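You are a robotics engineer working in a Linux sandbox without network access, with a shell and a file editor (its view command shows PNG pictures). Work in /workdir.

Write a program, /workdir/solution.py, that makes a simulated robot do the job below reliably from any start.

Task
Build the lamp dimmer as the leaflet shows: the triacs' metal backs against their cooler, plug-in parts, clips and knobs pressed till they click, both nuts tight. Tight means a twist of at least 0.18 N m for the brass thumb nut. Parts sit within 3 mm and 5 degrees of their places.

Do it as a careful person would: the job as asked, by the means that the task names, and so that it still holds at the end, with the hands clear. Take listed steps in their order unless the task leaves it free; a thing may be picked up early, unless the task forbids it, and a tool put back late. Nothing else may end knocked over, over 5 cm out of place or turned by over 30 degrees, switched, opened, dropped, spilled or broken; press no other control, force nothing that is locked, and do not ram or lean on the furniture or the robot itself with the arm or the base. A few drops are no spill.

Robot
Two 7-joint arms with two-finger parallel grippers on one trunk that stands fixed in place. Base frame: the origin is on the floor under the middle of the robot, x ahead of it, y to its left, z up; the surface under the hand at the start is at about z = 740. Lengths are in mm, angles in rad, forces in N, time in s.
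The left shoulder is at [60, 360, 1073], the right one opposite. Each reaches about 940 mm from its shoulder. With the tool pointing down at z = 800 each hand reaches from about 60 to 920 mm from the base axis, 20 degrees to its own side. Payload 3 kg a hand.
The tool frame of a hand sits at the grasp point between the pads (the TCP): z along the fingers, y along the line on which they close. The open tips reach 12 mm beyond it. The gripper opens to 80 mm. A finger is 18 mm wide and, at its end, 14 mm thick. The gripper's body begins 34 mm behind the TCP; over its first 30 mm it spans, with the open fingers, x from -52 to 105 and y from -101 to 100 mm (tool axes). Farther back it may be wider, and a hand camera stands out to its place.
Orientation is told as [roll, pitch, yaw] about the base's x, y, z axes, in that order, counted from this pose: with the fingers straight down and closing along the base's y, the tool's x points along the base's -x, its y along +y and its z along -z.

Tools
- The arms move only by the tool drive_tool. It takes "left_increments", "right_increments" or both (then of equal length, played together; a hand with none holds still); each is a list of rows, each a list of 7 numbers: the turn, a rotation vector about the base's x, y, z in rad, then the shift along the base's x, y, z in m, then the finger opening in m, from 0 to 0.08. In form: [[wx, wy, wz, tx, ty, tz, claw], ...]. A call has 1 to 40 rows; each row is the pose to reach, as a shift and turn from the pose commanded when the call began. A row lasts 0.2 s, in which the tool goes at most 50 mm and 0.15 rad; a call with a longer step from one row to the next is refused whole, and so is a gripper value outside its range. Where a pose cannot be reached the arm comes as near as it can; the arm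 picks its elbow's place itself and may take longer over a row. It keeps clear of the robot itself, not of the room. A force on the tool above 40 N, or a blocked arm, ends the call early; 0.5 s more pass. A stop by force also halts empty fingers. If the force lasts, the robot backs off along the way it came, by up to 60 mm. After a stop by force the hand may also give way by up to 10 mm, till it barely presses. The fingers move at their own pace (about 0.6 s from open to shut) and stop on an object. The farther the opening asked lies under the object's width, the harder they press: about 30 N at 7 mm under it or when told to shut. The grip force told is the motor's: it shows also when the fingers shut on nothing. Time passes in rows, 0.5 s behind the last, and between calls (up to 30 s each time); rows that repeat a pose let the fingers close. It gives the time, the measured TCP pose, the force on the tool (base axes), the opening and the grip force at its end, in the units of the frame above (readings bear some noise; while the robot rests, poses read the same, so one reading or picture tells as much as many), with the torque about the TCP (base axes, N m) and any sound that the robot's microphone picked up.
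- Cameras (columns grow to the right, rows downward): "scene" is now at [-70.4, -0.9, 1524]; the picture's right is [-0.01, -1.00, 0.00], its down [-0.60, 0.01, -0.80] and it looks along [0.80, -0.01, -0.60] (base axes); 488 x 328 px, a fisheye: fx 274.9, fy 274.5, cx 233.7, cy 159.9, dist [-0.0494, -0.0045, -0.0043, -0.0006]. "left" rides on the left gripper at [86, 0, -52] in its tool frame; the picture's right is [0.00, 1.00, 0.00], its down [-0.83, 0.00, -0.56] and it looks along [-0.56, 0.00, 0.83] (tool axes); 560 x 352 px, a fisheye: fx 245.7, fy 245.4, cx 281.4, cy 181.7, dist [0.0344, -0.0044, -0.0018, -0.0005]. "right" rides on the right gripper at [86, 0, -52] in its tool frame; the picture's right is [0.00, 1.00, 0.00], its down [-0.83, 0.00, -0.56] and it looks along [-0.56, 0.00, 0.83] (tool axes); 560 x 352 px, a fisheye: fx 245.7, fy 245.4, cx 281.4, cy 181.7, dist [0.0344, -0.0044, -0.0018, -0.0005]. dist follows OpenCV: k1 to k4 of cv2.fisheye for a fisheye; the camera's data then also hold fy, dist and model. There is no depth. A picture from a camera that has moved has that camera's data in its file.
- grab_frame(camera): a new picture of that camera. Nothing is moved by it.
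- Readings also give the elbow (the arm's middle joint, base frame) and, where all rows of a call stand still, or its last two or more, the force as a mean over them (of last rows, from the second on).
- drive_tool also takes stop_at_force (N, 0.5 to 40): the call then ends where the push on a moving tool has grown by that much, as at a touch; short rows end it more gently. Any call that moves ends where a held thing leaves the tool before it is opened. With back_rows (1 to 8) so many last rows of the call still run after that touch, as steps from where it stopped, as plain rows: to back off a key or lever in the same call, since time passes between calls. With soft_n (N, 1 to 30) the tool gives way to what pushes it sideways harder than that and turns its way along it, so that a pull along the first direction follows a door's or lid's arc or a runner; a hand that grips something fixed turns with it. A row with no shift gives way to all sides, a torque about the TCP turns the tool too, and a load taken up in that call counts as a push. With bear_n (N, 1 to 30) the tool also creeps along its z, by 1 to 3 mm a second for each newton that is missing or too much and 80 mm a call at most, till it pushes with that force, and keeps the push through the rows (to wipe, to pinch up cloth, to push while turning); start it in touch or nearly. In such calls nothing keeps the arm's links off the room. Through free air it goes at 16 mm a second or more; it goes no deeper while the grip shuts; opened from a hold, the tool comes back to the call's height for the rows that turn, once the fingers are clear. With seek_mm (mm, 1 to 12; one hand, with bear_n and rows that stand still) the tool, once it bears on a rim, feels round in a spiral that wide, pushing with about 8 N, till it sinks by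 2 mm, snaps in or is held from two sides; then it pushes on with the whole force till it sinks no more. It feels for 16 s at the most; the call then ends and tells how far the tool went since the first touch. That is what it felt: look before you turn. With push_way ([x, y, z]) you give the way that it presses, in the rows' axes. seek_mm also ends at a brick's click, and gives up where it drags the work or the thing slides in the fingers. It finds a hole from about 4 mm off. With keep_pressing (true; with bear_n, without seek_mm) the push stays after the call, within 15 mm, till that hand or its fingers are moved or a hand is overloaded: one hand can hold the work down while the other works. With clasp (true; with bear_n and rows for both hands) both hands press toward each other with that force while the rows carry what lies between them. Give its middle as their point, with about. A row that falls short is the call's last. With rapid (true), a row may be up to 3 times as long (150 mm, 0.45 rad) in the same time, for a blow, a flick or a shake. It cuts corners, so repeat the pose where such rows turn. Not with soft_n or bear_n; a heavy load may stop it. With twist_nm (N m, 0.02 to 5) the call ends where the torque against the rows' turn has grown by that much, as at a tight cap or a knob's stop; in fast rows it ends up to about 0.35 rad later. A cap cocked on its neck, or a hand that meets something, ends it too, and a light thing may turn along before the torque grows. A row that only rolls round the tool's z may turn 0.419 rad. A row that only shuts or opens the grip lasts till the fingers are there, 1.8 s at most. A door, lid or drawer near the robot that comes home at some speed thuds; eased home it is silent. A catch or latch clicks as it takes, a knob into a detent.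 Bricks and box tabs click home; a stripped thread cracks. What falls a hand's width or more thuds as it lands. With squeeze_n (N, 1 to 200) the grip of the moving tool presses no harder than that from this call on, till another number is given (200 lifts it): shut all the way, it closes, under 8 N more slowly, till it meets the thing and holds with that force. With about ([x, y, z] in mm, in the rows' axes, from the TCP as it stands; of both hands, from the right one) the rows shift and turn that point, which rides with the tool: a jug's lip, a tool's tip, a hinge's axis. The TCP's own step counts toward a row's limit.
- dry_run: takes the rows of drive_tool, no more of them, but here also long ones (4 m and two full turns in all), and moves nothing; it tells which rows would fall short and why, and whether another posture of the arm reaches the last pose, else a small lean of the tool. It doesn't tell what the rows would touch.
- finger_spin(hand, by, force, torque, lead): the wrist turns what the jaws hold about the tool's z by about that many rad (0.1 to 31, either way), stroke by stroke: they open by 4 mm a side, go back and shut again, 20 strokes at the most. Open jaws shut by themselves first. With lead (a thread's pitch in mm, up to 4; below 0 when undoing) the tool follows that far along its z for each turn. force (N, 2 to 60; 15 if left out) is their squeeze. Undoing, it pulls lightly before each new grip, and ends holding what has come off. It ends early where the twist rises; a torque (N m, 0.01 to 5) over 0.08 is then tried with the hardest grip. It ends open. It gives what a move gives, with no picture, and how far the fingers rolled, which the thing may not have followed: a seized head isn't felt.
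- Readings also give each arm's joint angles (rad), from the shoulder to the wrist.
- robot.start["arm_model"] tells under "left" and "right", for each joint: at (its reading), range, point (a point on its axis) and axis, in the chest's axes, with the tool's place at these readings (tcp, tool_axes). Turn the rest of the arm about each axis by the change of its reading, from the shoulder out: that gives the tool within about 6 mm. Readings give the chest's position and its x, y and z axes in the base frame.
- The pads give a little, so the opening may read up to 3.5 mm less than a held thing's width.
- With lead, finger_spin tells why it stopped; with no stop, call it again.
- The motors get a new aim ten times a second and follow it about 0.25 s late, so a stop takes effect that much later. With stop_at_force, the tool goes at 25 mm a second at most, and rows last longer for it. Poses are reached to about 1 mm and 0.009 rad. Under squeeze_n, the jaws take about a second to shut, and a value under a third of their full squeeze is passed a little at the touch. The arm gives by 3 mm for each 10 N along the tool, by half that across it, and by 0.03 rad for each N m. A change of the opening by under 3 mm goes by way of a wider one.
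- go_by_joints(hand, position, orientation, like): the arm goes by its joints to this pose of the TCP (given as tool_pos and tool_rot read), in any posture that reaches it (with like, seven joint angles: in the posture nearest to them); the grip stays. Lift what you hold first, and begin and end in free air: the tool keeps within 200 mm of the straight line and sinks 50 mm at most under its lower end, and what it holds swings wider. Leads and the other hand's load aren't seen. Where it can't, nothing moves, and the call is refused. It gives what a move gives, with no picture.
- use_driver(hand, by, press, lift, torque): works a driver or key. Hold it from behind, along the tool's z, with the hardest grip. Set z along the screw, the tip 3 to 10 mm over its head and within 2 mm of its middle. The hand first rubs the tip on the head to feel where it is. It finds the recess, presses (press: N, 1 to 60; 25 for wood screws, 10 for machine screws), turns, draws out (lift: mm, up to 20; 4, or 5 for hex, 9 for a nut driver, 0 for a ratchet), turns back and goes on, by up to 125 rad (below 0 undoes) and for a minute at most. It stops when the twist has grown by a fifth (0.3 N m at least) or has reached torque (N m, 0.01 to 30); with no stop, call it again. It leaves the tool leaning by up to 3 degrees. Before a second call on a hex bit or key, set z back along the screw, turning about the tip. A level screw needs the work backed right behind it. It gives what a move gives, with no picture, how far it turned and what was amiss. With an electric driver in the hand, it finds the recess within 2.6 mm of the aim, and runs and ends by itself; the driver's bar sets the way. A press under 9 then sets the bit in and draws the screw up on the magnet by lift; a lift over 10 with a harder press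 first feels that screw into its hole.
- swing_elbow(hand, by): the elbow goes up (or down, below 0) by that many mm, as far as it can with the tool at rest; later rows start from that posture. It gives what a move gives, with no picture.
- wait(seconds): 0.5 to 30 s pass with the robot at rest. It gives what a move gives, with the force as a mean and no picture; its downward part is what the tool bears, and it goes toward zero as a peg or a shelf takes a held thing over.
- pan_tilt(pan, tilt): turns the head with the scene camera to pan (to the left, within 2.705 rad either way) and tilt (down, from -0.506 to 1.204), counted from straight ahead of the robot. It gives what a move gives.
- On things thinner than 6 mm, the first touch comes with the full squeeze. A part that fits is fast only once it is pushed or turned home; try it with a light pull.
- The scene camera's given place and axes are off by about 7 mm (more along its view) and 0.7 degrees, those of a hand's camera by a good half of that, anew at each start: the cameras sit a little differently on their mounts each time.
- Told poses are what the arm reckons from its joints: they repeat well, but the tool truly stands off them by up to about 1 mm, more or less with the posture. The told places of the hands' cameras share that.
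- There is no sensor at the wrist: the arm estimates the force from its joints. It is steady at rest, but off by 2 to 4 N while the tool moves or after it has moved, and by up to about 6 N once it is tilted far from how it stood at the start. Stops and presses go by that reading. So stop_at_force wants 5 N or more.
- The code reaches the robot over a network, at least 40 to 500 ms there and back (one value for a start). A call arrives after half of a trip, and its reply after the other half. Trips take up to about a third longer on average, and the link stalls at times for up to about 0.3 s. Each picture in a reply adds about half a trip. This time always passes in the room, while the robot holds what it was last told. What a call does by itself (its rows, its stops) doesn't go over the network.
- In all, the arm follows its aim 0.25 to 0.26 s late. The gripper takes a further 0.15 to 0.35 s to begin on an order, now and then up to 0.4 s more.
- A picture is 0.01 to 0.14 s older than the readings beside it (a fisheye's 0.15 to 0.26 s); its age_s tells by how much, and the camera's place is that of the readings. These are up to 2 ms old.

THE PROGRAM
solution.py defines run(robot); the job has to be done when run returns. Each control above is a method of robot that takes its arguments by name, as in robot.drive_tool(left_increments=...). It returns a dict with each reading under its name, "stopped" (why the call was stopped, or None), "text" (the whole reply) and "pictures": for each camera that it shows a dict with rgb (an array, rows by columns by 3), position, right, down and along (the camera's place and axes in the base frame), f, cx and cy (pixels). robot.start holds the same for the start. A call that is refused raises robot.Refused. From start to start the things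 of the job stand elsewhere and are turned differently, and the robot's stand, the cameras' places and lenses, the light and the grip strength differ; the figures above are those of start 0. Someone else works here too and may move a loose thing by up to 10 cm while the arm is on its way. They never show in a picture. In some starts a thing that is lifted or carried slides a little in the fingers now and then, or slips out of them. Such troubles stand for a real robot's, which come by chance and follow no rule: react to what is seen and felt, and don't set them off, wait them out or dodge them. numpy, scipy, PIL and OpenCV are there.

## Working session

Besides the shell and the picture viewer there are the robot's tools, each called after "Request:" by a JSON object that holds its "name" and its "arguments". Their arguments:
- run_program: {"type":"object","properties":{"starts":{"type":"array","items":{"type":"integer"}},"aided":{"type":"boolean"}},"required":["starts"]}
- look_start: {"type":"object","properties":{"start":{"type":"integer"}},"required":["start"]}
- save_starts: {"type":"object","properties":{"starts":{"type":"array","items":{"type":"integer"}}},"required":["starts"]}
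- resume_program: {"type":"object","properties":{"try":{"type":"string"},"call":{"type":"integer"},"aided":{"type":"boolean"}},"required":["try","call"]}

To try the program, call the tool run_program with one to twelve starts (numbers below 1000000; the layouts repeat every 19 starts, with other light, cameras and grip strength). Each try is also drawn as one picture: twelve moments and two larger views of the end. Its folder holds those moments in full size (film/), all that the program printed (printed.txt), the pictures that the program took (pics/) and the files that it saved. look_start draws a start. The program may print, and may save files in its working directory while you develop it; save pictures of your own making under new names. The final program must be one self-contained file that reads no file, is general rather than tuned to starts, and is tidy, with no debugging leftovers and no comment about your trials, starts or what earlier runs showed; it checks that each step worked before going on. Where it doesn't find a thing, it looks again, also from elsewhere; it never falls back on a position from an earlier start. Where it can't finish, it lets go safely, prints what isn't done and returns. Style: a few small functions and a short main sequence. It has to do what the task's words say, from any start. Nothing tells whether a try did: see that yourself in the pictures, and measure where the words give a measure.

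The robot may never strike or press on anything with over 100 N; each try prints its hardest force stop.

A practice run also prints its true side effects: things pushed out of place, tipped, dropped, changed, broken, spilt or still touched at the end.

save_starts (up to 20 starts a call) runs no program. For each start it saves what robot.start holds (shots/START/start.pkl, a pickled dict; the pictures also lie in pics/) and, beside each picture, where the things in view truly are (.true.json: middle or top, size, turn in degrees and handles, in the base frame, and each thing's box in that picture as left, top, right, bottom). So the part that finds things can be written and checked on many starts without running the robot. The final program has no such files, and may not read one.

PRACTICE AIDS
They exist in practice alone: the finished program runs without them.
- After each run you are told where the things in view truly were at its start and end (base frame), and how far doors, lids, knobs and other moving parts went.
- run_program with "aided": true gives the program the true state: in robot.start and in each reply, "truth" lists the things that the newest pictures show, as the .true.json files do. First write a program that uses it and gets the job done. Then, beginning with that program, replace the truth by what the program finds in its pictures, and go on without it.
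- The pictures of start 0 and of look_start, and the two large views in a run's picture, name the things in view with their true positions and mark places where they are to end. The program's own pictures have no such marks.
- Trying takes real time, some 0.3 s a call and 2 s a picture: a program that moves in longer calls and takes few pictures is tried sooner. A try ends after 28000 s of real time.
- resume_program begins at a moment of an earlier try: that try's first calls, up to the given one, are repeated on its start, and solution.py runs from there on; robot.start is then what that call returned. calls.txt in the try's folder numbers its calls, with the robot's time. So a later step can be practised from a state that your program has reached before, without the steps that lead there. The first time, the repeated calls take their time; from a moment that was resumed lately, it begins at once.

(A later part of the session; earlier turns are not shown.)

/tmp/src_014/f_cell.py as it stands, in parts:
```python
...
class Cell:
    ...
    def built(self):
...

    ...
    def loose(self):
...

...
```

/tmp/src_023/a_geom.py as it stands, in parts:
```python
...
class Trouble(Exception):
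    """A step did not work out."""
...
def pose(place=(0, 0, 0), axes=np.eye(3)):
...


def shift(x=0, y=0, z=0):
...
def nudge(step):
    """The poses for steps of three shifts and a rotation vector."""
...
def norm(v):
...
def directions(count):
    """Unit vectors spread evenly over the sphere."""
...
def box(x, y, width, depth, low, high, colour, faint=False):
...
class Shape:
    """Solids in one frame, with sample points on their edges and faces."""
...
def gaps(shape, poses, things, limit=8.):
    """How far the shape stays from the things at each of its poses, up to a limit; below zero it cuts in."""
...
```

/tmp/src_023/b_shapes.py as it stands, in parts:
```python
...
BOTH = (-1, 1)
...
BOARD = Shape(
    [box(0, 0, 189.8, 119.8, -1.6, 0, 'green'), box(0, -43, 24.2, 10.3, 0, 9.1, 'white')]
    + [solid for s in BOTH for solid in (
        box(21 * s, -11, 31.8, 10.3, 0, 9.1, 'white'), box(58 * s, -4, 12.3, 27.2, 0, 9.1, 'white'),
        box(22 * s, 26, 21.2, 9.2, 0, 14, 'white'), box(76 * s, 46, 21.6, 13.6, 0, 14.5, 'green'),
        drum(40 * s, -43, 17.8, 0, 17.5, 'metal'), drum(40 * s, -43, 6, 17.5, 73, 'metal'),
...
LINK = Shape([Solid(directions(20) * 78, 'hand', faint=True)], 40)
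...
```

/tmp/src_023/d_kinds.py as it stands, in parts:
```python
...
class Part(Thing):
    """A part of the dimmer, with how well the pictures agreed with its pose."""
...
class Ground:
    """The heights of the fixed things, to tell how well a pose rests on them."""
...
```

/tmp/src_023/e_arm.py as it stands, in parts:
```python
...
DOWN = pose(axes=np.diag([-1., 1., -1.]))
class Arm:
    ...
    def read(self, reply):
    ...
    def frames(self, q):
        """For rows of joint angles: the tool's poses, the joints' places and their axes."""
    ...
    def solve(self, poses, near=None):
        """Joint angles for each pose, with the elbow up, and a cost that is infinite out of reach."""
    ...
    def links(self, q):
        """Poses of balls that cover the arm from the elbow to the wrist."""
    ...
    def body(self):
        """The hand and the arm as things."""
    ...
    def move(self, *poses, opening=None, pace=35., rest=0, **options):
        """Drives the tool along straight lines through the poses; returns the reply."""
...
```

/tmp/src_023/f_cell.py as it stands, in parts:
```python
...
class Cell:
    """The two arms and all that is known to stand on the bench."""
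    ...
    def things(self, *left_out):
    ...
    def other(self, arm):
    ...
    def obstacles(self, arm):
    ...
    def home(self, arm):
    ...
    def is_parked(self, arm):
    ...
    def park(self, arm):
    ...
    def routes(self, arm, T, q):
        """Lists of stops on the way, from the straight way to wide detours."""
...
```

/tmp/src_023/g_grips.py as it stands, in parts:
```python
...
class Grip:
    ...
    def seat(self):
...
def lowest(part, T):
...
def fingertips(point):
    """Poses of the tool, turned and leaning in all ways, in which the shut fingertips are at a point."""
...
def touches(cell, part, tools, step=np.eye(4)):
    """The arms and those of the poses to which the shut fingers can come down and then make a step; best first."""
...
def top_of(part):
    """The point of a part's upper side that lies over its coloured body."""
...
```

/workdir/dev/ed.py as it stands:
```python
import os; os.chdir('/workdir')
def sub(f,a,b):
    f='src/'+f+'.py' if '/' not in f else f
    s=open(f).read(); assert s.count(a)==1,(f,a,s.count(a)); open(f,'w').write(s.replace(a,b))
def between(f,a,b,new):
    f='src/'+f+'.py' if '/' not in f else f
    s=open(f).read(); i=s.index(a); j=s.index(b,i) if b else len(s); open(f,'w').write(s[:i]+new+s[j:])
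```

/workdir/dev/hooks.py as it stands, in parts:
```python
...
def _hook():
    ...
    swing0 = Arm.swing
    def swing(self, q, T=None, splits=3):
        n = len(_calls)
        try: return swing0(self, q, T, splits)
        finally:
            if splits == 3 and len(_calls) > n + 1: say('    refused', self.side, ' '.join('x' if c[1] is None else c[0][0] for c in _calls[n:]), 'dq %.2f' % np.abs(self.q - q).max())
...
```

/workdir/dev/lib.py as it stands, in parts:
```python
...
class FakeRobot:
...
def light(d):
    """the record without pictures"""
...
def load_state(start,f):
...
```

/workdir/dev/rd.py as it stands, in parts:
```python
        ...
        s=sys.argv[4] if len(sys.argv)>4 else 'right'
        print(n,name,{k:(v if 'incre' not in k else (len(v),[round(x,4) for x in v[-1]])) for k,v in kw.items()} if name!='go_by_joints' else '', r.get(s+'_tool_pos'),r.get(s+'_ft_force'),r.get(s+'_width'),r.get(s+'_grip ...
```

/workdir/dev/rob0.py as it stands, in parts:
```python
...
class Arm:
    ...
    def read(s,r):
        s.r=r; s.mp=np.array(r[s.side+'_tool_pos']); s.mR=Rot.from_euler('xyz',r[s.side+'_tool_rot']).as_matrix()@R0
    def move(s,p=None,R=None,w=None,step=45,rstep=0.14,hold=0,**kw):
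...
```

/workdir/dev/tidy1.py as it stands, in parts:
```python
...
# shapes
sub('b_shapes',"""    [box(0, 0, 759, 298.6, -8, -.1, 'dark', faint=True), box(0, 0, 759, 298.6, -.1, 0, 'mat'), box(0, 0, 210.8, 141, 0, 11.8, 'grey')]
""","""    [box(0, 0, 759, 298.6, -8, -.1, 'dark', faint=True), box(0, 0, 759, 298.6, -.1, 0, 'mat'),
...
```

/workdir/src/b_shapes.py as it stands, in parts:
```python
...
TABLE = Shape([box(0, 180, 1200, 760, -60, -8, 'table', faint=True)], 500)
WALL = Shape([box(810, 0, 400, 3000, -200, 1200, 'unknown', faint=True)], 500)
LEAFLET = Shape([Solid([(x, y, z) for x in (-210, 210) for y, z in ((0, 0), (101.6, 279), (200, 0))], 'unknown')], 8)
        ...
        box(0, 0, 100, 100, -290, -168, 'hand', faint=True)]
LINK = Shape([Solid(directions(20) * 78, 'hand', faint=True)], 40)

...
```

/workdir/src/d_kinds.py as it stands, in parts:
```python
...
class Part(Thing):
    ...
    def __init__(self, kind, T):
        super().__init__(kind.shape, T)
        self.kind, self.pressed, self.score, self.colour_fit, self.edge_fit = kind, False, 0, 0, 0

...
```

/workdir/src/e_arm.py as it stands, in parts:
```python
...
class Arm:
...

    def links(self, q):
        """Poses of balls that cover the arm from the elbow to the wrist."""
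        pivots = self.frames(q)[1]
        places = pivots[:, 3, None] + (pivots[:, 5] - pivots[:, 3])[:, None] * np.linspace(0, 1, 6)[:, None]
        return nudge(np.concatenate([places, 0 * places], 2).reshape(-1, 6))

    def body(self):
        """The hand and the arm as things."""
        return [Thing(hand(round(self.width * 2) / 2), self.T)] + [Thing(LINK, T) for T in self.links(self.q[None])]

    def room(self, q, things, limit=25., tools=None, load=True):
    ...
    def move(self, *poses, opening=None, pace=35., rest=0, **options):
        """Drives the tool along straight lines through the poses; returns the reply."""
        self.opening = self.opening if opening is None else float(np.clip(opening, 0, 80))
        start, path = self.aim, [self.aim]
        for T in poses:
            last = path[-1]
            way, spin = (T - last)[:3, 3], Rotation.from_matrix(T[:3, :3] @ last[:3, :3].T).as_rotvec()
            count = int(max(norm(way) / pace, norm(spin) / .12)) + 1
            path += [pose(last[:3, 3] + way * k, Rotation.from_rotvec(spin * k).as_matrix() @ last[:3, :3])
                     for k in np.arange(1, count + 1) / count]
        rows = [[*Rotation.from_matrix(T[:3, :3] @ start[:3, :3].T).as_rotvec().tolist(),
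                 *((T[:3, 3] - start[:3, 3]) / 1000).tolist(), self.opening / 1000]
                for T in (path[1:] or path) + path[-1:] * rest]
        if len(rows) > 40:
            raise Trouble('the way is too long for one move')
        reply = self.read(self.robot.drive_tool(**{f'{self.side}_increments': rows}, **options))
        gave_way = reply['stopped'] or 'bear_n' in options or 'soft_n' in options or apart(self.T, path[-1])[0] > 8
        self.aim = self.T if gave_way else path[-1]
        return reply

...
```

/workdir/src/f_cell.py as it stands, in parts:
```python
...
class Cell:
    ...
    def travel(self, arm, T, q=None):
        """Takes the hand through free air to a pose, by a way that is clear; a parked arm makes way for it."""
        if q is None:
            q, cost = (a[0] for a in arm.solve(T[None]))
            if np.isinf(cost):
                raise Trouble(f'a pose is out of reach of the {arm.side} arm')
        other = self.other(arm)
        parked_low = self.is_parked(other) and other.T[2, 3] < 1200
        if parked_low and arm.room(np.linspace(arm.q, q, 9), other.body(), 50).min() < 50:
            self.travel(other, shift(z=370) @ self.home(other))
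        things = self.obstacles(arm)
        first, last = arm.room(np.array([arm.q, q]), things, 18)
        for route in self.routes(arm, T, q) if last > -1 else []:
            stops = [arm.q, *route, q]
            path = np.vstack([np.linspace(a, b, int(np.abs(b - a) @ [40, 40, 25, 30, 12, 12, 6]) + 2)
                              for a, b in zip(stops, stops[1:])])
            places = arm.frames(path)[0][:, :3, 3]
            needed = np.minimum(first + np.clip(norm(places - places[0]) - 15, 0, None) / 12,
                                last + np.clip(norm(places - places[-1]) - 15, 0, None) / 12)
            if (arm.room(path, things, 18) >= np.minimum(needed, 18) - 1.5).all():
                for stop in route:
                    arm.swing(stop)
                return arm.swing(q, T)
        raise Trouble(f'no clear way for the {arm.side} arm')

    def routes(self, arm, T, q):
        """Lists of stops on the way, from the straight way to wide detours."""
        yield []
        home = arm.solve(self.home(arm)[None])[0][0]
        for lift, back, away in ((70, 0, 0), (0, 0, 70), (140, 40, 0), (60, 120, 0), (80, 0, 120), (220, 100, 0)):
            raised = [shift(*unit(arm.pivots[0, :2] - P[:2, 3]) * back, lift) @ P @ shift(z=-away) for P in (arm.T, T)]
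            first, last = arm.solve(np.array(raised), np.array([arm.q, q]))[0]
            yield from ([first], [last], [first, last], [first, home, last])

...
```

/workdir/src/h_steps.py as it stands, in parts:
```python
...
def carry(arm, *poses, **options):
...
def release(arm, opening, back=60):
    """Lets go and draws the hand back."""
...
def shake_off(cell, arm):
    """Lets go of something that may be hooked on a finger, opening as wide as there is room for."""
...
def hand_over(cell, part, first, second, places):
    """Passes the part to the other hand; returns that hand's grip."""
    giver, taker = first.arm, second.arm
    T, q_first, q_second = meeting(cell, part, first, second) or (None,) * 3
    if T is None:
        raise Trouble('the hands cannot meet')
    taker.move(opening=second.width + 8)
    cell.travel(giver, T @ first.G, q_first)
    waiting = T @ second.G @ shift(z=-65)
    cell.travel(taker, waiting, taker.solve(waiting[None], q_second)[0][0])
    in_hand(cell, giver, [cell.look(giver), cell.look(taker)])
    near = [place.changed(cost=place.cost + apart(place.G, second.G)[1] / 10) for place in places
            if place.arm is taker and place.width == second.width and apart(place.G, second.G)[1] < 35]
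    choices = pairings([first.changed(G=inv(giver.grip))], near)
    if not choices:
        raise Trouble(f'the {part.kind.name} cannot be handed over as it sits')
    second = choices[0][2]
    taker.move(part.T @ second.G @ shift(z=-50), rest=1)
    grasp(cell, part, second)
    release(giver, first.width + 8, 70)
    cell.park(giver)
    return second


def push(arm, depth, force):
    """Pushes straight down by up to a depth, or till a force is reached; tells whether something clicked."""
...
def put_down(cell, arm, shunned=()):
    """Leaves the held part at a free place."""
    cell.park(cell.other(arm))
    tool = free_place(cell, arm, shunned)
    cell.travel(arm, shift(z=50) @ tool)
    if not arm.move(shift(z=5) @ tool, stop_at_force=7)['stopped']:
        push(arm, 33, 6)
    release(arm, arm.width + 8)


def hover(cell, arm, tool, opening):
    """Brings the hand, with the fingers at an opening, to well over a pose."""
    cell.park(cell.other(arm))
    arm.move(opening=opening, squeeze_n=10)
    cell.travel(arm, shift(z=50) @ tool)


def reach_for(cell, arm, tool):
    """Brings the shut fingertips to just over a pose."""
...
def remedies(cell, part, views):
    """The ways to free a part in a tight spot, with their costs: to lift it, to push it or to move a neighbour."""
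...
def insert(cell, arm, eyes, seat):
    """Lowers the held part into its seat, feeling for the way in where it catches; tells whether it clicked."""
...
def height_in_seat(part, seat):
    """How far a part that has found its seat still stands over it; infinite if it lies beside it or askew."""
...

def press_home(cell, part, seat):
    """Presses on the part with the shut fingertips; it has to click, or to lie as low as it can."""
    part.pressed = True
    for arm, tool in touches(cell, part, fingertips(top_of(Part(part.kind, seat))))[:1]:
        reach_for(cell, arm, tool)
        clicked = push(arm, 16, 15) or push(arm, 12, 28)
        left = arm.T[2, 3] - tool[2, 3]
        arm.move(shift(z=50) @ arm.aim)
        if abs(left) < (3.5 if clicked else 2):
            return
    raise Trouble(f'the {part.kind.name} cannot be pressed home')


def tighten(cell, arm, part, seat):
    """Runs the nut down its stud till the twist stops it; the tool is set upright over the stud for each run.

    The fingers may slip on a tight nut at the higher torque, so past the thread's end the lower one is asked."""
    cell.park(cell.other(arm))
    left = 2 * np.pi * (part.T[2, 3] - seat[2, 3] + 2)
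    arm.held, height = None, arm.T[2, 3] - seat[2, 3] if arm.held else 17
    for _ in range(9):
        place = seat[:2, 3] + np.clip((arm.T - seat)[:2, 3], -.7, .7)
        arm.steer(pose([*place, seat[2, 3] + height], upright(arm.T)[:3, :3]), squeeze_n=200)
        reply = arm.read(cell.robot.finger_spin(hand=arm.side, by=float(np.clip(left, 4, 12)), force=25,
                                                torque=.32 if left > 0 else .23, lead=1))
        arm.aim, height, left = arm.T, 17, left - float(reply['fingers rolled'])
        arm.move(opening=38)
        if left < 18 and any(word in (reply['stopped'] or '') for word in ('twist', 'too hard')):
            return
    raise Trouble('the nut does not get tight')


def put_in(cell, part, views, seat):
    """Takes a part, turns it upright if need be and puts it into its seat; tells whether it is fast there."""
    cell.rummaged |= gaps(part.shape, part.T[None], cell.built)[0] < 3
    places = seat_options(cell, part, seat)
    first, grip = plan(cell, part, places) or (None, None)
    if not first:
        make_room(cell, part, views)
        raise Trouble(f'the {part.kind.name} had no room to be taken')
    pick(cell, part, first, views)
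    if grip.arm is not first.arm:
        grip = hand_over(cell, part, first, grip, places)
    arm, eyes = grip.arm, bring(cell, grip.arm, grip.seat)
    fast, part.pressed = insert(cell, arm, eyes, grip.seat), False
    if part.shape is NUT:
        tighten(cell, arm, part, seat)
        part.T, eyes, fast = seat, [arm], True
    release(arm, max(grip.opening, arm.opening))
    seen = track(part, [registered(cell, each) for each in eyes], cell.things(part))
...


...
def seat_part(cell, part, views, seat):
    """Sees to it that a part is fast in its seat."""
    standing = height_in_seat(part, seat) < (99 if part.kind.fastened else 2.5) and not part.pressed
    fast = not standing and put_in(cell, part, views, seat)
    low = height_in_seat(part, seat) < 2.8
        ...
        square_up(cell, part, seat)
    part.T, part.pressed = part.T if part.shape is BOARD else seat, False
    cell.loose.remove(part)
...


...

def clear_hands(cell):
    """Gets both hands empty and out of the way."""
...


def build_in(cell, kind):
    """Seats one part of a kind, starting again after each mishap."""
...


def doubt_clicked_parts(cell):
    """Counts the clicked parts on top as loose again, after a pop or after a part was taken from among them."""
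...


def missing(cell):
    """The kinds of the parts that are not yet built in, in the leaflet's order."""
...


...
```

View /workdir/runs/023_start41/film.png

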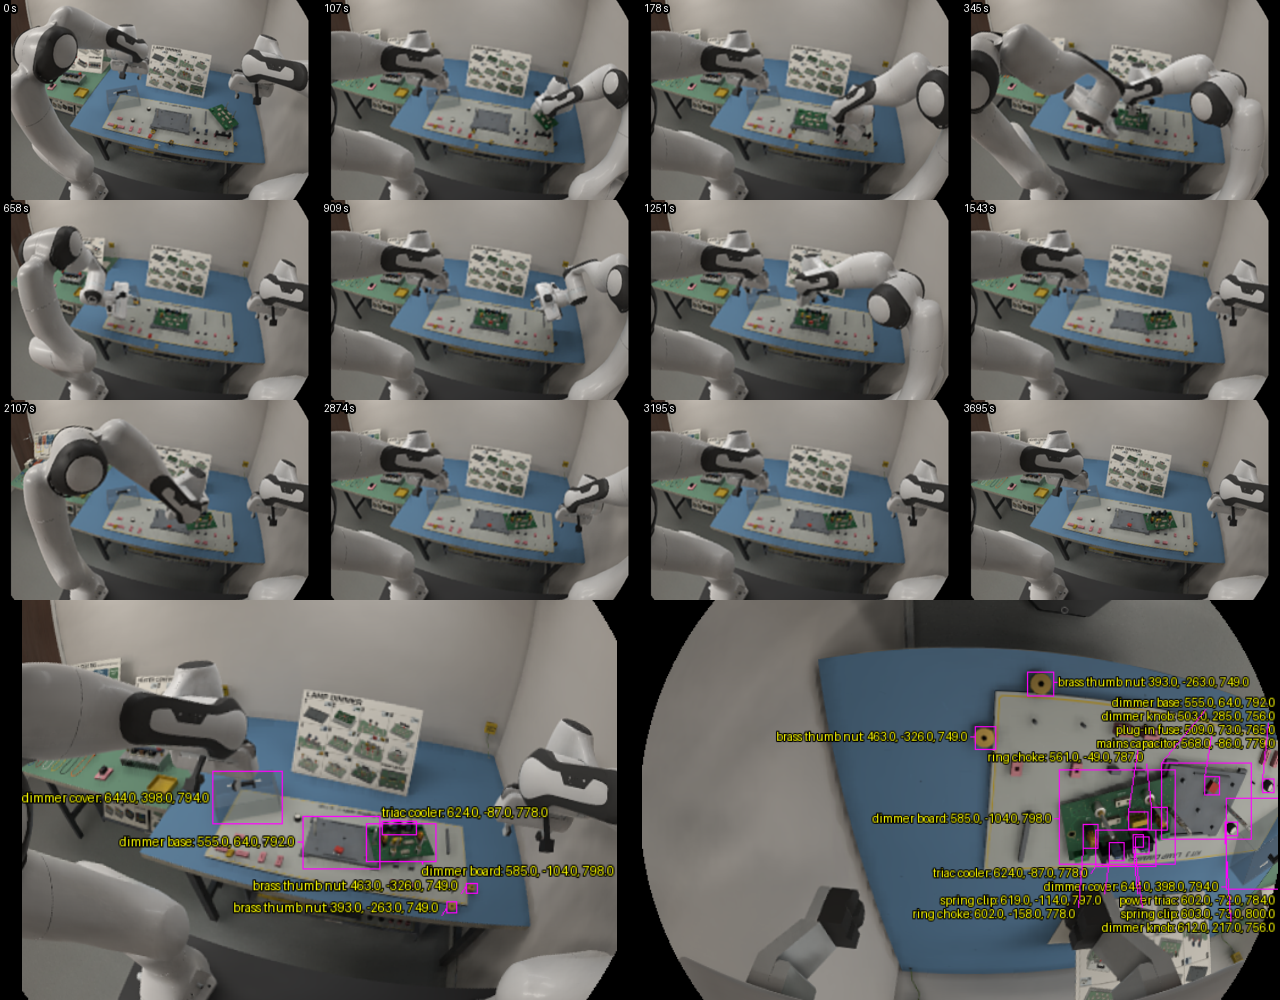

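```bash
cd /workdir; export OMP_NUM_THREADS=1 OPENBLAS_NUM_THREADS=1; cat > /tmp/t2.py <<'E'
exec(open('/workdir/dev/lib.py').read())
# how close to the trunk have wrists been, and how close have the arms' features come
rows=[]
for d in sorted(glob.glob('runs/01[6-8]*')+glob.glob('runs/02[13]*')):
    start,calls=light(d); cell=Cell(FakeRobot(start)); L,R=cell.arms
    lo=(1e9,); 
    for k,(n,kw,r) in enumerate(calls):
        if isinstance(r,str) or n!='go_by_joints': continue
        a=L if kw['hand']=='left' else R
        q=np.array(r[a.side+'_joint angles']); P=a.frames(q[None])[1][0]
        if abs(P[5,1])<250: lo=min(lo,(P[5,0].round(),k,a.side,P[5].round().tolist()))
    print(d,lo)
E
python3 /tmp/t2.py; cat runs/023_start41/printed.txt | tail -20
```

```text
runs/016_start21 (np.float64(159.0), 641, 'right', [159.0, -123.0, 1254.0])
runs/016_start30 (np.float64(79.0), 378, 'left', [79.0, 42.0, 1102.0])
runs/016_start33 (np.float64(157.0), 111, 'left', [157.0, 84.0, 1123.0])
runs/016_start34 (np.float64(386.0), 674, 'left', [386.0, 202.0, 1029.0])
runs/016_start37 (np.float64(174.0), 613, 'right', [174.0, -40.0, 1209.0])
runs/016_start39 (np.float64(338.0), 785, 'right', [338.0, -211.0, 1157.0])
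runs/016_start51 (np.float64(143.0), 582, 'right', [143.0, -79.0, 1118.0])
runs/017_start19 (np.float64(354.0), 738, 'right', [354.0, -184.0, 1156.0])
runs/017_start22 (np.float64(133.0), 889, 'right', [133.0, -63.0, 1251.0])
runs/017_start25 (np.float64(368.0), 893, 'right', [368.0, -163.0, 1153.0])
runs/017_start26 (np.float64(240.0), 337, 'left', [240.0, 154.0, 1181.0])
runs/017_start28 (np.float64(182.0), 329, 'left', [182.0, 96.0, 1140.0])
runs/017_start31 (np.float64(346.0), 54, 'left', [346.0, 140.0, 1107.0])
runs/017_start53 (np.float64(386.0), 521, 'right', [386.0, -105.0, 1035.0])
runs/018_start23 (np.float64(92.0), 513, 'right', [92.0, -63.0, 1094.0])
runs/018_start24 (np.float64(183.0), 492, 'left', [183.0, 27.0, 1023.0])
runs/018_start27 (np.float64(121.0), 477, 'left', [121.0, 81.0, 1099.0])
runs/018_start35 (np.float64(92.0), 469, 'left', [92.0, 43.0, 1102.0])
runs/018_start44 (np.float64(339.0), 603, 'left', [339.0, 176.0, 1096.0])
runs/018_start45 (np.float64(337.0), 836, 'right', [337.0, -88.0, 1036.0])
runs/018_start58 (np.float64(335.0), 958, 'left', [335.0, 139.0, 1029.0])
runs/018_start70 (np.float64(154.0), 395, 'left', [154.0, 85.0, 1108.0])
runs/021_start29 (np.float64(218.0), 697, 'left', [218.0, -15.0, 1108.0])
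runs/021_start36 (np.float64(299.0), 216, 'right', [299.0, -77.0, 1133.0])
runs/021_start38 (np.float64(384.0), 1050, 'left', [384.0, 107.0, 1075.0])
runs/021_start40 (np.float64(312.0), 51, 'left', [312.0, 96.0, 1123.0])
runs/023_start41 (np.float64(79.0), 528, 'right', [79.0, 11.0, 1106.0])
runs/023_start42 (np.float64(142.0), 114, 'left', [142.0, 59.0, 1102.0])
runs/023_start43 (np.float64(259.0), 53, 'left', [259.0, 189.0, 1160.0])
runs/023_start47 (np.float64(209.0), 642, 'right', [209.0, 7.0, 1103.0])
runs/023_start49 (np.float64(106.0), 135, 'left', [106.0, 65.0, 1105.0])
runs/023_start50 (np.float64(360.0), 591, 'left', [360.0, 112.0, 1089.0])
runs/023_start52 (np.float64(167.0), 95, 'left', [167.0, 79.0, 1129.0])
runs/023_start56 (np.float64(208.0), 55, 'left', [208.0, 199.0, 1241.0])
Starting again with the fuse: the hand met something on its way to the fuse
Starting again with the fuse: the hand met something on its way to the fuse
Starting again with the fuse: the hand met something on its way to the fuse
Starting again with the fuse: the fuse does not go in
Starting again with the fuse: the fuse is not where it was
Starting again with the fuse: the fuse has slid too far in the fingers
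Starting again with the fuse: the fuse did not stay in its seat
Starting again with the fuse: the fuse had no room to be taken
Starting again with the fuse: the fuse did not stay in its seat
Starting again with the fuse: the fuse had no room to be taken
Starting again with the fuse: the fuse had no room to be taken
Starting again with the fuse: no fuse is to be seen
Starting again with the fuse: no fuse is to be seen
Starting again with the fuse: no fuse is to be seen
Starting again with the fuse: no fuse is to be seen
Starting again with the fuse: no fuse is to be seen
Starting again with the fuse: no fuse is to be seen
Giving up, as a fuse could not be built in.
Not built in: fuse, capacitor, capacitor, cover, nut, nut, knob, knob
cpu 647 s, 319 MB
```

```bash
cd /workdir; export OMP_NUM_THREADS=1 OPENBLAS_NUM_THREADS=1; cp -r src /tmp/src_023b; cat > /tmp/e1.py <<'E'
exec(open('/workdir/dev/ed.py').read())
between('e_arm','    def links(self, q):','    def body(self):','''    def links(self, q):
        """Poses of balls that cover the arm from the elbow to the wrist; the forearm has a bar on its inner side."""
        _, pivots, axes = self.frames(q)
        wrist, back, inward = pivots[:, 5], self.sign * axes[:, 4], -self.sign * axes[:, 5]
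        places = np.stack([pivots[:, 2], *(pivots[:, 3] + 45 * side * axes[:, 3] for side in BOTH),
                           *(wrist + far * back for far in (0, 90, 180, 270, 360)),
                           *(wrist + far * back + 55 * inward for far in (0, 100))], 1)
        return nudge(np.concatenate([places, 0 * places], 2).reshape(-1, 6))

''')
sub('e_arm','''    def swing(self, q, T=None, splits=3):''','''    def keeps_clear(self, path, things, margin):
        """Whether rows of joint angles keep a margin to the things; near the ends, as much as there is."""
        places, room = self.frames(path)[0][:, :3, 3], self.room(path, things, margin)
        needed = np.minimum(*(room[end] + np.clip(norm(places - places[end]) - 15, 0, None) / 12 for end in (0, -1)))
        return (room >= np.minimum(needed, margin) - 1.5).all()

    def swing(self, q, T=None, splits=3):''')
between('f_cell','        things = self.obstacles(arm)\n        first, last','    def routes(','''        things = self.obstacles(arm)
        for margin in (45, 18) if arm.room(q[None], things)[0] > -1 else ():
            for route in self.routes(arm, T, q):
                stops = [arm.q, *route, q]
                path = np.vstack([np.linspace(a, b, int(np.abs(b - a) @ [40, 40, 25, 30, 12, 12, 6]) + 2)
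                                  for a, b in zip(stops, stops[1:])])
                if arm.keeps_clear(path, other.body(), margin) and arm.keeps_clear(path, things, 18):
                    for stop in route:
                        arm.swing(stop)
                    return arm.swing(q, T)
        raise Trouble(f'no clear way for the {arm.side} arm')

''')
sub('h_steps','''    """Leaves the held part at a free place."""
    cell.park(cell.other(arm))
''','''    """Leaves the held part at a free place."""
''')
sub('h_steps','arm.move(opening=opening, squeeze_n=10)','arm.move(opening=opening, squeeze_n=30)')
between('h_steps','def press_home(','def tighten(','''def press_home(cell, part, seat):
    """Presses firmly on the part with the shut fingertips; they have to end at the height of a part that is home."""
    for arm, tool in touches(cell, part, fingertips(top_of(Part(part.kind, seat))))[:1]:
        reach_for(cell, arm, tool)
        if not push(arm, 16, 15):
            push(arm, 12, 18)
        left, part.presses = arm.T[2, 3] - tool[2, 3], part.presses + 1
        arm.move(shift(z=50) @ arm.aim)
        if abs(left) < 3:
            return
    raise Trouble(f'the {part.kind.name} cannot be pressed home')


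''')
sub('h_steps','fast, part.pressed = insert(cell, arm, eyes, grip.seat), False','fast, part.presses = insert(cell, arm, eyes, grip.seat), 0')
sub('h_steps','''    """Sees to it that a part is fast in its seat."""
    standing = height_in_seat(part, seat) < (99 if part.kind.fastened else 2.5) and not part.pressed
    fast''','''    """Sees to it that a part is fast in its seat. One that may be in it is lifted only after pressing has failed."""
    deep = part.kind.clicks and norm(part.mark - Part(part.kind, seat).mark) < 4.5
    standing = part.presses < (2 if deep else height_in_seat(part, seat) < (99 if part.kind.fastened else 2.5))
    fast''')
sub('h_steps','part.T, part.pressed = part.T if part.shape is BOARD else seat, False','part.T, part.presses = part.T if part.shape is BOARD else seat, 0')
sub('d_kinds','self.kind, self.pressed, self.score, self.colour_fit, self.edge_fit = kind, False, 0, 0, 0','self.kind, self.presses, self.score, self.colour_fit, self.edge_fit = kind, 0, 0, 0, 0')
between('h_steps','def clear_hands(','def build_in(','''def clear_hand(cell, arm):
    """Gets a hand empty and out of the way."""
    arm.move()
    if arm.held and (arm.width < 2 or arm.squeeze < 5):
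        cell.loose = [part for part in cell.loose if part is not arm.held]
        arm.held = None
    if arm.held and not cell.other(arm).held:
        carry(arm, shift(z=max(cell.kit[2, 3] + 100 - lowest(arm.held, arm.held.T), 0)) @ arm.aim, pace=15)
        put_down(cell, arm)
    elif arm.held or arm.squeeze > 5 and arm.width > 2:
        shake_off(cell, arm)
    elif arm.room(arm.q[None], cell.obstacles(arm))[0] < 20 and not cell.is_parked(arm):
        release(arm, arm.opening if arm.width > 2 else 0)
    cell.park(arm)


def clear_hands(cell):
    """Clears both hands, an empty one first; if that is hemmed in, it tries again after the other."""
    first, second = sorted(cell.arms, key=lambda arm: arm.held is not None)
    try:
        clear_hand(cell, first)
    except cell.mishaps:
        clear_hand(cell, second)
        second = first
    clear_hand(cell, second)


''')
between('h_steps','def doubt_clicked_parts(','def missing(','''def check_clicked_parts(cell):
    """Presses the clicked parts on top once more, after a pop or after a part was taken from among them."""
    if cell.rummaged or any(arm.heard_pop for arm in cell.arms):
        for part in [part for part in cell.built if part.kind.clicks and touches(cell, part, fingertips(top_of(part)))]:
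            try:
                press_home(cell, part, part.T)
            except cell.mishaps:
                cell.built.remove(part)
                cell.loose.append(part)
    cell.rummaged = cell.arms[0].heard_pop = cell.arms[1].heard_pop = False


''')
sub('h_steps','doubt_clicked_parts(cell)','check_clicked_parts(cell)')
sub('h_steps','''    if not choices:
        raise Trouble(f'the {part.kind.name} cannot be handed over as it sits')
    second = choices[0][2]
''','''    second = choices[0][2] if choices else second
    way = part.T @ second.G @ np.array([shift(z=-back) for back in (0, 70)])
    if not choices or taker.room(taker.solve(way, taker.q)[0], cell.things(part)).min() < 3:
        raise Trouble(f'the {part.kind.name} cannot be handed over as it sits')
''')
E
python3 /tmp/e1.py; grep -n "pressed" src/*.py; grep -h "push .*snap" runs/01[6-9]*/log.txt runs/02*/log.txt | awk '{print $3}' | sort | uniq -c; grep -B6 -h "push 28.*snap" runs/01[6-9]*/log.txt runs/02*/log.txt | head -80
```

```text
src/h_steps.py:316:    raise Trouble(f'the {part.kind.name} cannot be pressed home')
    146 15
     46 28
    123 7
[331]   grasp w 24.1 of 25 F [ 0. -2.  0.] g 28
[338]    55 in_hand choke 2.5/0.60 moved 1.1 mm 2.8 deg true [0.0, 1.0, -0.5] tilt 1/3
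[344]    56 in_hand choke 2.1/0.62 moved 0.8 mm 2.7 deg true [-0.8, 2.2, 0.5] tilt 2/2
[349]    57 in_hand choke 2.2/0.59 moved 0.3 mm 1.2 deg true [-0.9, 2.0, -0.3] tilt 4/1
[353]     push 7 N went 7.4 of 15.2 off [ 0.8 -0.2  5.8] F [-1. -0.  0.] w 24.1 stop 
[354]     push 15 N went 2.0 of 9.8 off [ 0.8 -0.4  3.8] F [-1.  0. -0.] w 24.1 stop 
[355]     push 28 N went 4.4 of 11.8 off [ 1.  -0.6 -0.6] F [-6.  2. 11.] w 24.1  snap
--
[536]    89 in_hand capac 3.0/0.58 moved 1.5 mm 3.3 deg true [-0.3, -1.8, -3.9] tilt 1/3
[542]    90 in_hand capac 2.8/0.44 moved 1.2 mm 0.1 deg true [-0.5, -0.7, -3.5] tilt 2/0
[547]    91 in_hand capac 3.1/0.48 moved 2.9 mm 1.1 deg true [0.0, -0.2, -1.0] tilt 2/1
[552]    92 in_hand capac 3.2/0.44 moved 1.0 mm 0.7 deg true [-0.2, 0.0, 0.1] tilt 1/0
[556]     push 7 N went 8.7 of 14.7 off [-0.1 -0.1  4. ] F [-1. -0. -1.] w 9.2 stop 
[557]     push 15 N went 2.7 of 8.0 off [0.5 0.4 1.3] F [-4. -2.  6.] w 9.2  
[558]     push 28 N went 2.4 of 9.3 off [ 1.1  0.7 -1.1] F [-7. -2. 18.] w 9.2  snap
--
[211]    32 in_hand clip 2.5/0.42 moved 1.4 mm 1.8 deg true [0.1, 1.5, 1.5] tilt 17/2
[216]    33 in_hand clip 0.9/0.28 moved 0.8 mm 1.0 deg true [-0.0, 0.6, 2.0] tilt 17/1
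[221]    34 in_hand clip 1.1/0.34 moved 1.0 mm 3.6 deg true [-0.4, -0.1, 1.1] tilt 16/4
[226]    35 in_hand clip 0.8/0.35 moved 0.5 mm 1.0 deg true [-0.5, -0.1, 1.0] tilt 13/1
[230]     push 7 N went 16.6 of 20.1 off [0.8 0.9 1.5] F [-2. -1.  1.] w 5.0 stop 
[231]     push 15 N went 0.3 of 5.5 off [1.4 1.3 1.2] F [-4. -2.  8.] w 5.0  
[232]     push 28 N went 2.8 of 9.2 off [ 1.7  2.8 -1.6] F [-7. -0. 21.] w 5.3  snap
--
[307]   grasp w 24.1 of 25 F [-6.  1. -2.] g 27
[314]    50 in_hand choke 2.6/0.55 moved 1.6 mm 1.4 deg true [0.4, -2.2, 2.9] tilt 1/1
[319]    51 in_hand choke 2.4/0.44 moved 0.9 mm 2.1 deg true [0.4, -1.1, 2.5] tilt 1/1
[324]    52 in_hand choke 2.3/0.41 moved 0.6 mm 1.0 deg true [0.5, -1.5, 2.4] tilt 2/1
[328]     push 7 N went 9.5 of 14.7 off [0.1 0.3 3.2] F [-2.  1. -3.] w 24.1 stop 
[329]     push 15 N went 0.9 of 7.2 off [0.1 0.4 2.3] F [-5. -2.  7.] w 24.1  
[330]     push 28 N went 4.8 of 10.3 off [ 0.6  2.3 -2.5] F [-9. -4. 18.] w 24.1  snap
--
[461]     refused right x g g dq 0.01
[463]    74 in_hand fuse 2.4/0.60 moved 0.4 mm 0.2 deg true [-0.8, -0.2, -0.3] tilt 1/0
[468]    75 in_hand fuse 2.6/0.64 moved 0.9 mm 0.8 deg true [-0.1, 0.5, 0.4] tilt 1/1
[473]    76 in_hand fuse 2.6/0.65 moved 0.3 mm 0.6 deg true [0.2, 0.6, -0.2] tilt 2/0
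[477]     push 7 N went 8.5 of 15.8 off [ 0.  -0.   5.4] F [-0.  1. -2.] w 23.4 stop 
[478]     push 15 N went 3.8 of 9.4 off [0.  0.2 1.6] F [-3.  1.  8.] w 23.4  
[479]     push 28 N went 0.5 of 9.6 off [0.2 0.4 1.1] F [-7. -5. 26.] w 23.4  snap
--
[632]   grasp w 9.6 of 10 F [-1. -0.  1.] g 26
[637]    102 in_hand capac 2.5/0.40 moved 0.2 mm 6.0 deg true [0.0, 0.3, -0.1] tilt 1/6
[642]    103 in_hand capac 2.8/0.43 moved 1.1 mm 1.3 deg true [1.5, 0.6, 0.3] tilt 6/1
[647]    104 in_hand capac 2.7/0.42 moved 0.3 mm 0.7 deg true [1.1, 0.1, 0.3] tilt 6/1
[651]     push 7 N went 12.1 of 14.7 off [-0.4  0.5  0.6] F [-3. -1.  4.] w 9.6  
[652]     push 15 N went 0.4 of 4.6 off [-0.2  0.6  0.2] F [-7. -4. 13.] w 9.6  
[653]     push 28 N went 1.7 of 8.2 off [ 0.3  0.5 -1.5] F [-9. -7. 25.] w 9.9  snap
--
[401]     refused right x g x g g dq 0.04
[403]    61 in_hand choke 2.7/0.53 moved 1.8 mm 3.7 deg true [0.8, -0.3, 2.2] tilt 2/4
[408]    62 in_hand choke 2.4/0.45 moved 1.3 mm 0.2 deg true [2.3, -0.6, 2.8] tilt 3/0
[411]    63 in_hand choke 2.4/0.45 moved 0.2 mm 0.8 deg true [2.3, -0.5, 3.3] tilt 3/1
[415]     push 7 N went 8.8 of 15.0 off [-0.6 -0.1  4.2] F [ 2. -1.  0.] w 11.2 stop 
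[416]     push 15 N went 3.3 of 8.2 off [-0.8 -0.1  0.9] F [-3. -4.  9.] w 11.2  
[417]     push 28 N went 3.7 of 8.9 off [ 0.4  0.2 -2.9] F [-1. -3. 16.] w 11.2  snap
--
[610]     refused left x g x g g dq 0.03
[612]    96 in_hand capac 3.1/0.55 moved 0.4 mm 1.2 deg true [-0.1, -0.6, -1.2] tilt 2/1
[617]    97 in_hand capac 3.0/0.50 moved 2.2 mm 1.2 deg true [1.1, 0.5, -0.1] tilt 2/1
[622]    98 in_hand capac 3.1/0.52 moved 0.4 mm 0.7 deg true [0.8, 0.2, 0.8] tilt 2/0
[626]     push 7 N went 5.1 of 14.5 off [ 0.7 -0.3  7.4] F [1. 0. 2.] w 9.2 stop 
[627]     push 15 N went 4.0 of 11.4 off [ 1.5 -0.6  3.4] F [-1.  2. 14.] w 9.2  
[628]     push 28 N went 4.5 of 11.4 off [ 1.8 -0.3 -1.1] F [-6.  5. 26.] w 9.2  snap
--
[391]   grasp w 24.2 of 25 F [ 1.  1. -2.] g 23
[398]    65 in_hand choke 2.5/0.67 moved 0.1 mm 0.7 deg true [0.3, 0.3, 0.9] tilt 2/1
[404]    66 in_hand choke 2.5/0.53 moved 1.0 mm 3.4 deg true [-1.1, 1.2, 0.6] tilt 2/1
[409]    67 in_hand choke 2.4/0.51 moved 0.4 mm 0.5 deg true [-0.9, 1.2, 0.3] tilt 1/0
[413]     push 7 N went 6.4 of 15.7 off [-0.7  0.4  7.3] F [-0.  1.  0.] w 24.2 stop 
[414]     push 15 N went 6.2 of 11.3 off [ 0.6 -0.7  1.1] F [-2.  1. 11.] w 24.2  
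[415]     push 28 N went 2.7 of 9.1 off [ 0.5 -1.4 -1.6] F [-9.  5. 24.] w 24.2  snap
--
[505]   grasp w 25.5 of 26 F [-1. -0.  0.] g 22
[512]    86 in_hand capac 3.0/0.65 moved 0.6 mm 0.9 deg true [1.3, 0.5, -0.2] tilt 1/1
[517]    87 in_hand capac 2.2/0.42 moved 0.9 mm 0.6 deg true [0.4, 0.8, 0.5] tilt 2/1
[522]    88 in_hand capac 2.4/0.37 moved 0.7 mm 0.5 deg true [-0.3, 1.2, 0.5] tilt 1/1
[526]     push 7 N went 10.1 of 15.1 off [-0.2  0.1  3. ] F [ 0. -1. -0.] w 25.5 stop 
[527]     push 15 N went 2.6 of 7.0 off [0.4 0.5 0.4] F [-2. -4.  7.] w 25.5  
[528]     push 28 N went 2.1 of 8.4 off [ 2.1  1.1 -1.7] F [ -6. -11.  22.] w 25.7  snap
--
```

```bash
cd /workdir; export OMP_NUM_THREADS=1 OPENBLAS_NUM_THREADS=1; sed -i 's/push(arm, 12, 18)/push(arm, 12, 24)/' src/h_steps.py; cat > /tmp/t3.py <<'E'
exec(open('/workdir/dev/lib.py').read())
start,calls=light('runs/023_start41')
cell=load_state(start,'runs/023_start41/state_09.pkl')
L,R=cell.arms
L.read(calls[551][2]); R.read(calls[551][2])
q0=R.q; q1=np.array(calls[552][1]['like'])
path=np.linspace(q0,q1,11)
print('to left arm',R.room(path,L.body(),90).round()); print('to wall',R.room(path,cell.fixed[2:3],90).round())
for a in cell.arms:
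    P=a.frames(a.q[None])[1][0]; print(a.side,P[3].round(),P[5].round()); print(a.links(a.q[None])[:,:3,3].round())
# all recorded swings: how many would now be ruled out
for d in sorted(glob.glob('runs/018*')+glob.glob('runs/02[13]*')):
    start,calls=light(d); cell=load_state(start,d+'/state_00.pkl'); L,R=cell.arms; L.read(start); R.read(start)
    wall,table,oth=[],[],[]
    for k,(n,kw,r) in enumerate(calls):
        if isinstance(r,str) or 'left_joint angles' not in r: continue
        if n=='go_by_joints':
            a=L if kw['hand']=='left' else R
            path=np.linspace(a.q,np.array(r[a.side+'_joint angles']),7); lk=a.links(path)
            wall.append(gaps(LINK,lk,cell.fixed[2:3],40).min()); table.append(gaps(LINK,lk,cell.fixed[:2]+cell.leaflet,40).min()); oth.append(a.room(path,cell.other(a).body()[1:],40).min())
        L.read(r); R.read(r)
    print(d,len(wall),*['%s min %.0f n<18: %d'%(n,min(x),(np.array(x)<18).sum()) for n,x in (('wall',wall),('table',table),('other',oth))],flush=True)
E
python3 /tmp/t3.py
```

```text
to left arm [ 78.  41.  12. -10.  -4.   7.  38.  62.  90.  90.  90.]
to wall [90. 90. 62. 35. 15.  5.  5.  5. 14. 36. 70.]
left [ 234.  252. 1327.] [ 483.   84. 1074.]
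[[ 172.  294. 1361.]
 [ 210.  214. 1328.]
 [ 259.  290. 1326.]
 [ 483.   84. 1074.]
 [ 438.  115. 1145.]
 [ 392.  146. 1217.]
 [ 347.  177. 1288.]
 [ 301.  209. 1359.]
 [ 444.   46. 1066.]
 [ 393.   81. 1145.]]
right [  64. -264. 1385.] [  80.   11. 1106.]
[[  59. -347. 1389.]
 [ 109. -267. 1386.]
 [  19. -262. 1385.]
 [  80.   11. 1106.]
 [  77.  -37. 1182.]
 [  74.  -85. 1258.]
 [  71. -134. 1334.]
 [  68. -182. 1410.]
 [ 103.   53. 1134.]
 [  99.   -0. 1218.]]
runs/018_start23 226 wall min 40 n<18: 0 table min 40 n<18: 0 other min -22 n<18: 22
runs/018_start24 240 wall min 22 n<18: 0 table min 40 n<18: 0 other min -16 n<18: 14
runs/018_start27 226 wall min 40 n<18: 0 table min 40 n<18: 0 other min -18 n<18: 16
runs/018_start35 205 wall min 40 n<18: 0 table min 40 n<18: 0 other min -20 n<18: 21
runs/018_start44 225 wall min 40 n<18: 0 table min 40 n<18: 0 other min -20 n<18: 14
runs/018_start45 277 wall min 40 n<18: 0 table min 40 n<18: 0 other min -9 n<18: 15
runs/018_start58 324 wall min 40 n<18: 0 table min 40 n<18: 0 other min -20 n<18: 17
runs/018_start70 231 wall min 40 n<18: 0 table min 40 n<18: 0 other min -9 n<18: 7
runs/021_start29 406 wall min 40 n<18: 0 table min 40 n<18: 0 other min -14 n<18: 16
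runs/021_start36 283 wall min 40 n<18: 0 table min 40 n<18: 0 other min -19 n<18: 3
runs/021_start38 490 wall min 40 n<18: 0 table min 40 n<18: 0 other min -11 n<18: 13
runs/021_start40 975 wall min 40 n<18: 0 table min 40 n<18: 0 other min -2 n<18: 7
runs/023_start41 645 wall min -17 n<18: 6 table min 40 n<18: 0 other min -16 n<18: 16
runs/023_start42 74 wall min 40 n<18: 0 table min 40 n<18: 0 other min -19 n<18: 9
runs/023_start43 88 wall min 40 n<18: 0 table min 40 n<18: 0 other min -15 n<18: 9
runs/023_start47 200 wall min 40 n<18: 0 table min 40 n<18: 0 other min -9 n<18: 14
runs/023_start49 94 wall min 40 n<18: 0 table min 40 n<18: 0 other min -17 n<18: 5
runs/023_start50 216 wall min 40 n<18: 0 table min 40 n<18: 0 other min -21 n<18: 14
runs/023_start52 218 wall min 40 n<18: 0 table min 40 n<18: 0 other min -18 n<18: 21
runs/023_start56 24 wall min 40 n<18: 0 table min 40 n<18: 0 other min -16 n<18: 2
```

```bash
cd /workdir; export OMP_NUM_THREADS=1 OPENBLAS_NUM_THREADS=1; cat > /tmp/e2.py <<'E'
exec(open('/workdir/dev/ed.py').read())
sub('b_shapes','directions(20) * 78','directions(24) * 68')
sub('b_shapes','WALL = Shape([box(810,','WALL = Shape([box(792,')
sub('e_arm','55 * inward','48 * inward')
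between('f_cell','        for margin in (45, 18)','        raise Trouble(f\'no clear way','''        for route in self.routes(arm, T, q) if arm.room(q[None], things)[0] > -1 else []:
            stops = [arm.q, *route, q]
            path = np.vstack([np.linspace(a, b, int(np.abs(b - a) @ [40, 40, 25, 30, 12, 12, 6]) + 2)
                              for a, b in zip(stops, stops[1:])])
            if arm.keeps_clear(path, things, 18):
                for stop in route:
                    arm.swing(stop)
                return arm.swing(q, T)
''')
E
python3 /tmp/e2.py; python3 /tmp/t3.py | grep -v '^ \?\['
cat > /tmp/sim.py <<'E'
exec(open('/workdir/dev/lib.py').read())
class Sim(FakeRobot):
    """ideal kinematic robot: no contacts"""
    def attach(s,cell): s.cell=cell; s.log=[]; s.w={a.side:a.width for a in cell.arms}; s.q={a.side:a.q for a in cell.arms}; s.T={a.side:a.T for a in cell.arms}
    def reply(s):
        r=dict(stopped=None,text='')
        for side in s.q:
            r[side+'_joint angles']=s.q[side]; r[side+'_width']=s.w[side]; r[side+'_tool_pos']=s.T[side][:3,3]
            r[side+'_tool_rot']=Rotation.from_matrix((s.T[side]@DOWN)[:3,:3]).as_euler('xyz'); r[side+'_ft_force']=np.zeros(3); r[side+'_grip_force']=0
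        return r
    def go_by_joints(s,hand,position,orientation,like):
        s.log.append(('go',hand,np.round(position).tolist())); s.q[hand]=np.array(like); s.T[hand]=pose(position,Rotation.from_euler('xyz',orientation).as_matrix())@DOWN; return s.reply()
    def drive_tool(s,**k):
        for a in s.cell.arms:
            if a.side+'_increments' in k:
                row=np.array(k[a.side+'_increments'][-1]); T=s.T[a.side]
                s.T[a.side]=pose(T[:3,3]+1000*row[3:6],Rotation.from_rotvec(row[:3]).as_matrix()@T[:3,:3]); s.w[a.side]=row[6]*1000
                s.q[a.side]=a.solve(s.T[a.side][None],s.q[a.side])[0][0]; s.log.append(('drive',a.side,s.T[a.side][:3,3].round().tolist()))
        return s.reply()
def simcell(run,state,call=None):
    start,calls=light(run); cell=load_state(start,f'{run}/state_{state:02d}.pkl'); cell.robot=Sim(start); cell.mishaps=(Trouble,ValueError,Sim.Refused); cell.ground=Ground(cell.kit)
    for a in cell.arms:
        a.robot=cell.robot
        if call is not None: a.read(calls[call][2]); a.aim=a.T; a.opening=a.width
    cell.robot.attach(cell); return cell
E
cp /tmp/sim.py dev/sim.py; cat > /tmp/t4.py <<'E'
exec(open('/workdir/dev/sim.py').read())
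cell=simcell('runs/023_start56',1,72)
print([a.room(a.q[None],cell.obstacles(a)) for a in cell.arms])
clear_hands(cell); print(cell.robot.log,[cell.is_parked(a) for a in cell.arms])
cell=simcell('runs/023_start47',9); cell.rummaged=True
n=len(cell.built); check_clicked_parts(cell); print(n,len(cell.built),len(cell.robot.log))
cell=simcell('runs/023_start49',3)
for p in cell.loose[:4]:
    t=time.time(); r=remedies(cell,p,[]); print(p.kind.name,[(round(c[0],1),c[1].__name__) for c in r][:4],round(time.time()-t,1))
E
python3 /tmp/t4.py
```

```text
to left arm [90. 54. 19.  3. 11. 22. 49. 70. 90. 90. 90.]
to wall [90. 82. 50. 23.  3. -7. -7. -7.  2. 24. 58.]
left [ 234.  252. 1327.] [ 483.   84. 1074.]
right [  64. -264. 1385.] [  80.   11. 1106.]
runs/018_start23 226 wall min 40 n<18: 0 table min 40 n<18: 0 other min -9 n<18: 10
runs/018_start24 240 wall min 10 n<18: 4 table min 40 n<18: 0 other min -3 n<18: 7
runs/018_start27 226 wall min 39 n<18: 0 table min 40 n<18: 0 other min -6 n<18: 5
runs/018_start35 205 wall min 40 n<18: 0 table min 40 n<18: 0 other min -3 n<18: 11
runs/018_start44 225 wall min 40 n<18: 0 table min 40 n<18: 0 other min 8 n<18: 6
runs/018_start45 277 wall min 40 n<18: 0 table min 40 n<18: 0 other min 10 n<18: 9
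runs/018_start58 324 wall min 40 n<18: 0 table min 40 n<18: 0 other min 10 n<18: 3
runs/018_start70 231 wall min 40 n<18: 0 table min 40 n<18: 0 other min 15 n<18: 3
runs/021_start29 406 wall min 35 n<18: 0 table min 40 n<18: 0 other min 7 n<18: 6
runs/021_start36 283 wall min 40 n<18: 0 table min 40 n<18: 0 other min -5 n<18: 3
runs/021_start38 490 wall min 33 n<18: 0 table min 40 n<18: 0 other min 14 n<18: 3
runs/021_start40 975 wall min 38 n<18: 0 table min 40 n<18: 0 other min 21 n<18: 0
runs/023_start41 645 wall min -29 n<18: 7 table min 40 n<18: 0 other min -4 n<18: 6
runs/023_start42 74 wall min 40 n<18: 0 table min 40 n<18: 0 other min -5 n<18: 4
runs/023_start43 88 wall min 37 n<18: 0 table min 40 n<18: 0 other min -3 n<18: 3
runs/023_start47 200 wall min 33 n<18: 0 table min 40 n<18: 0 other min 4 n<18: 7
runs/023_start49 94 wall min 40 n<18: 0 table min 40 n<18: 0 other min -1 n<18: 4
runs/023_start50 216 wall min 40 n<18: 0 table min 40 n<18: 0 other min 10 n<18: 8
runs/023_start52 218 wall min 33 n<18: 0 table min 40 n<18: 0 other min -5 n<18: 10
runs/023_start56 24 wall min 40 n<18: 0 table min 40 n<18: 0 other min -1 n<18: 2
[array([25.]), array([21.07])]
[('drive', 'left', [326.0, 26.0, 946.0]), ('drive', 'right', [543.0, 61.0, 844.0]), ('go', 'right', [543.0, 61.0, 914.0]), ('go', 'right', [430.0, -350.0, 1030.0]), ('drive', 'left', [326.0, 26.0, 946.0]), ('go', 'left', [430.0, 350.0, 1030.0])] [np.True_, np.True_]
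9 4 33
cooler [(np.float64(1.9), 'set_aside')] 5.2
cover [(np.float64(1.6), 'set_aside')] 3.2
nut [(np.float64(2.9), 'set_aside')] 2.7
capacitor [(np.float64(2.6), 'set_aside')] 0.9
```

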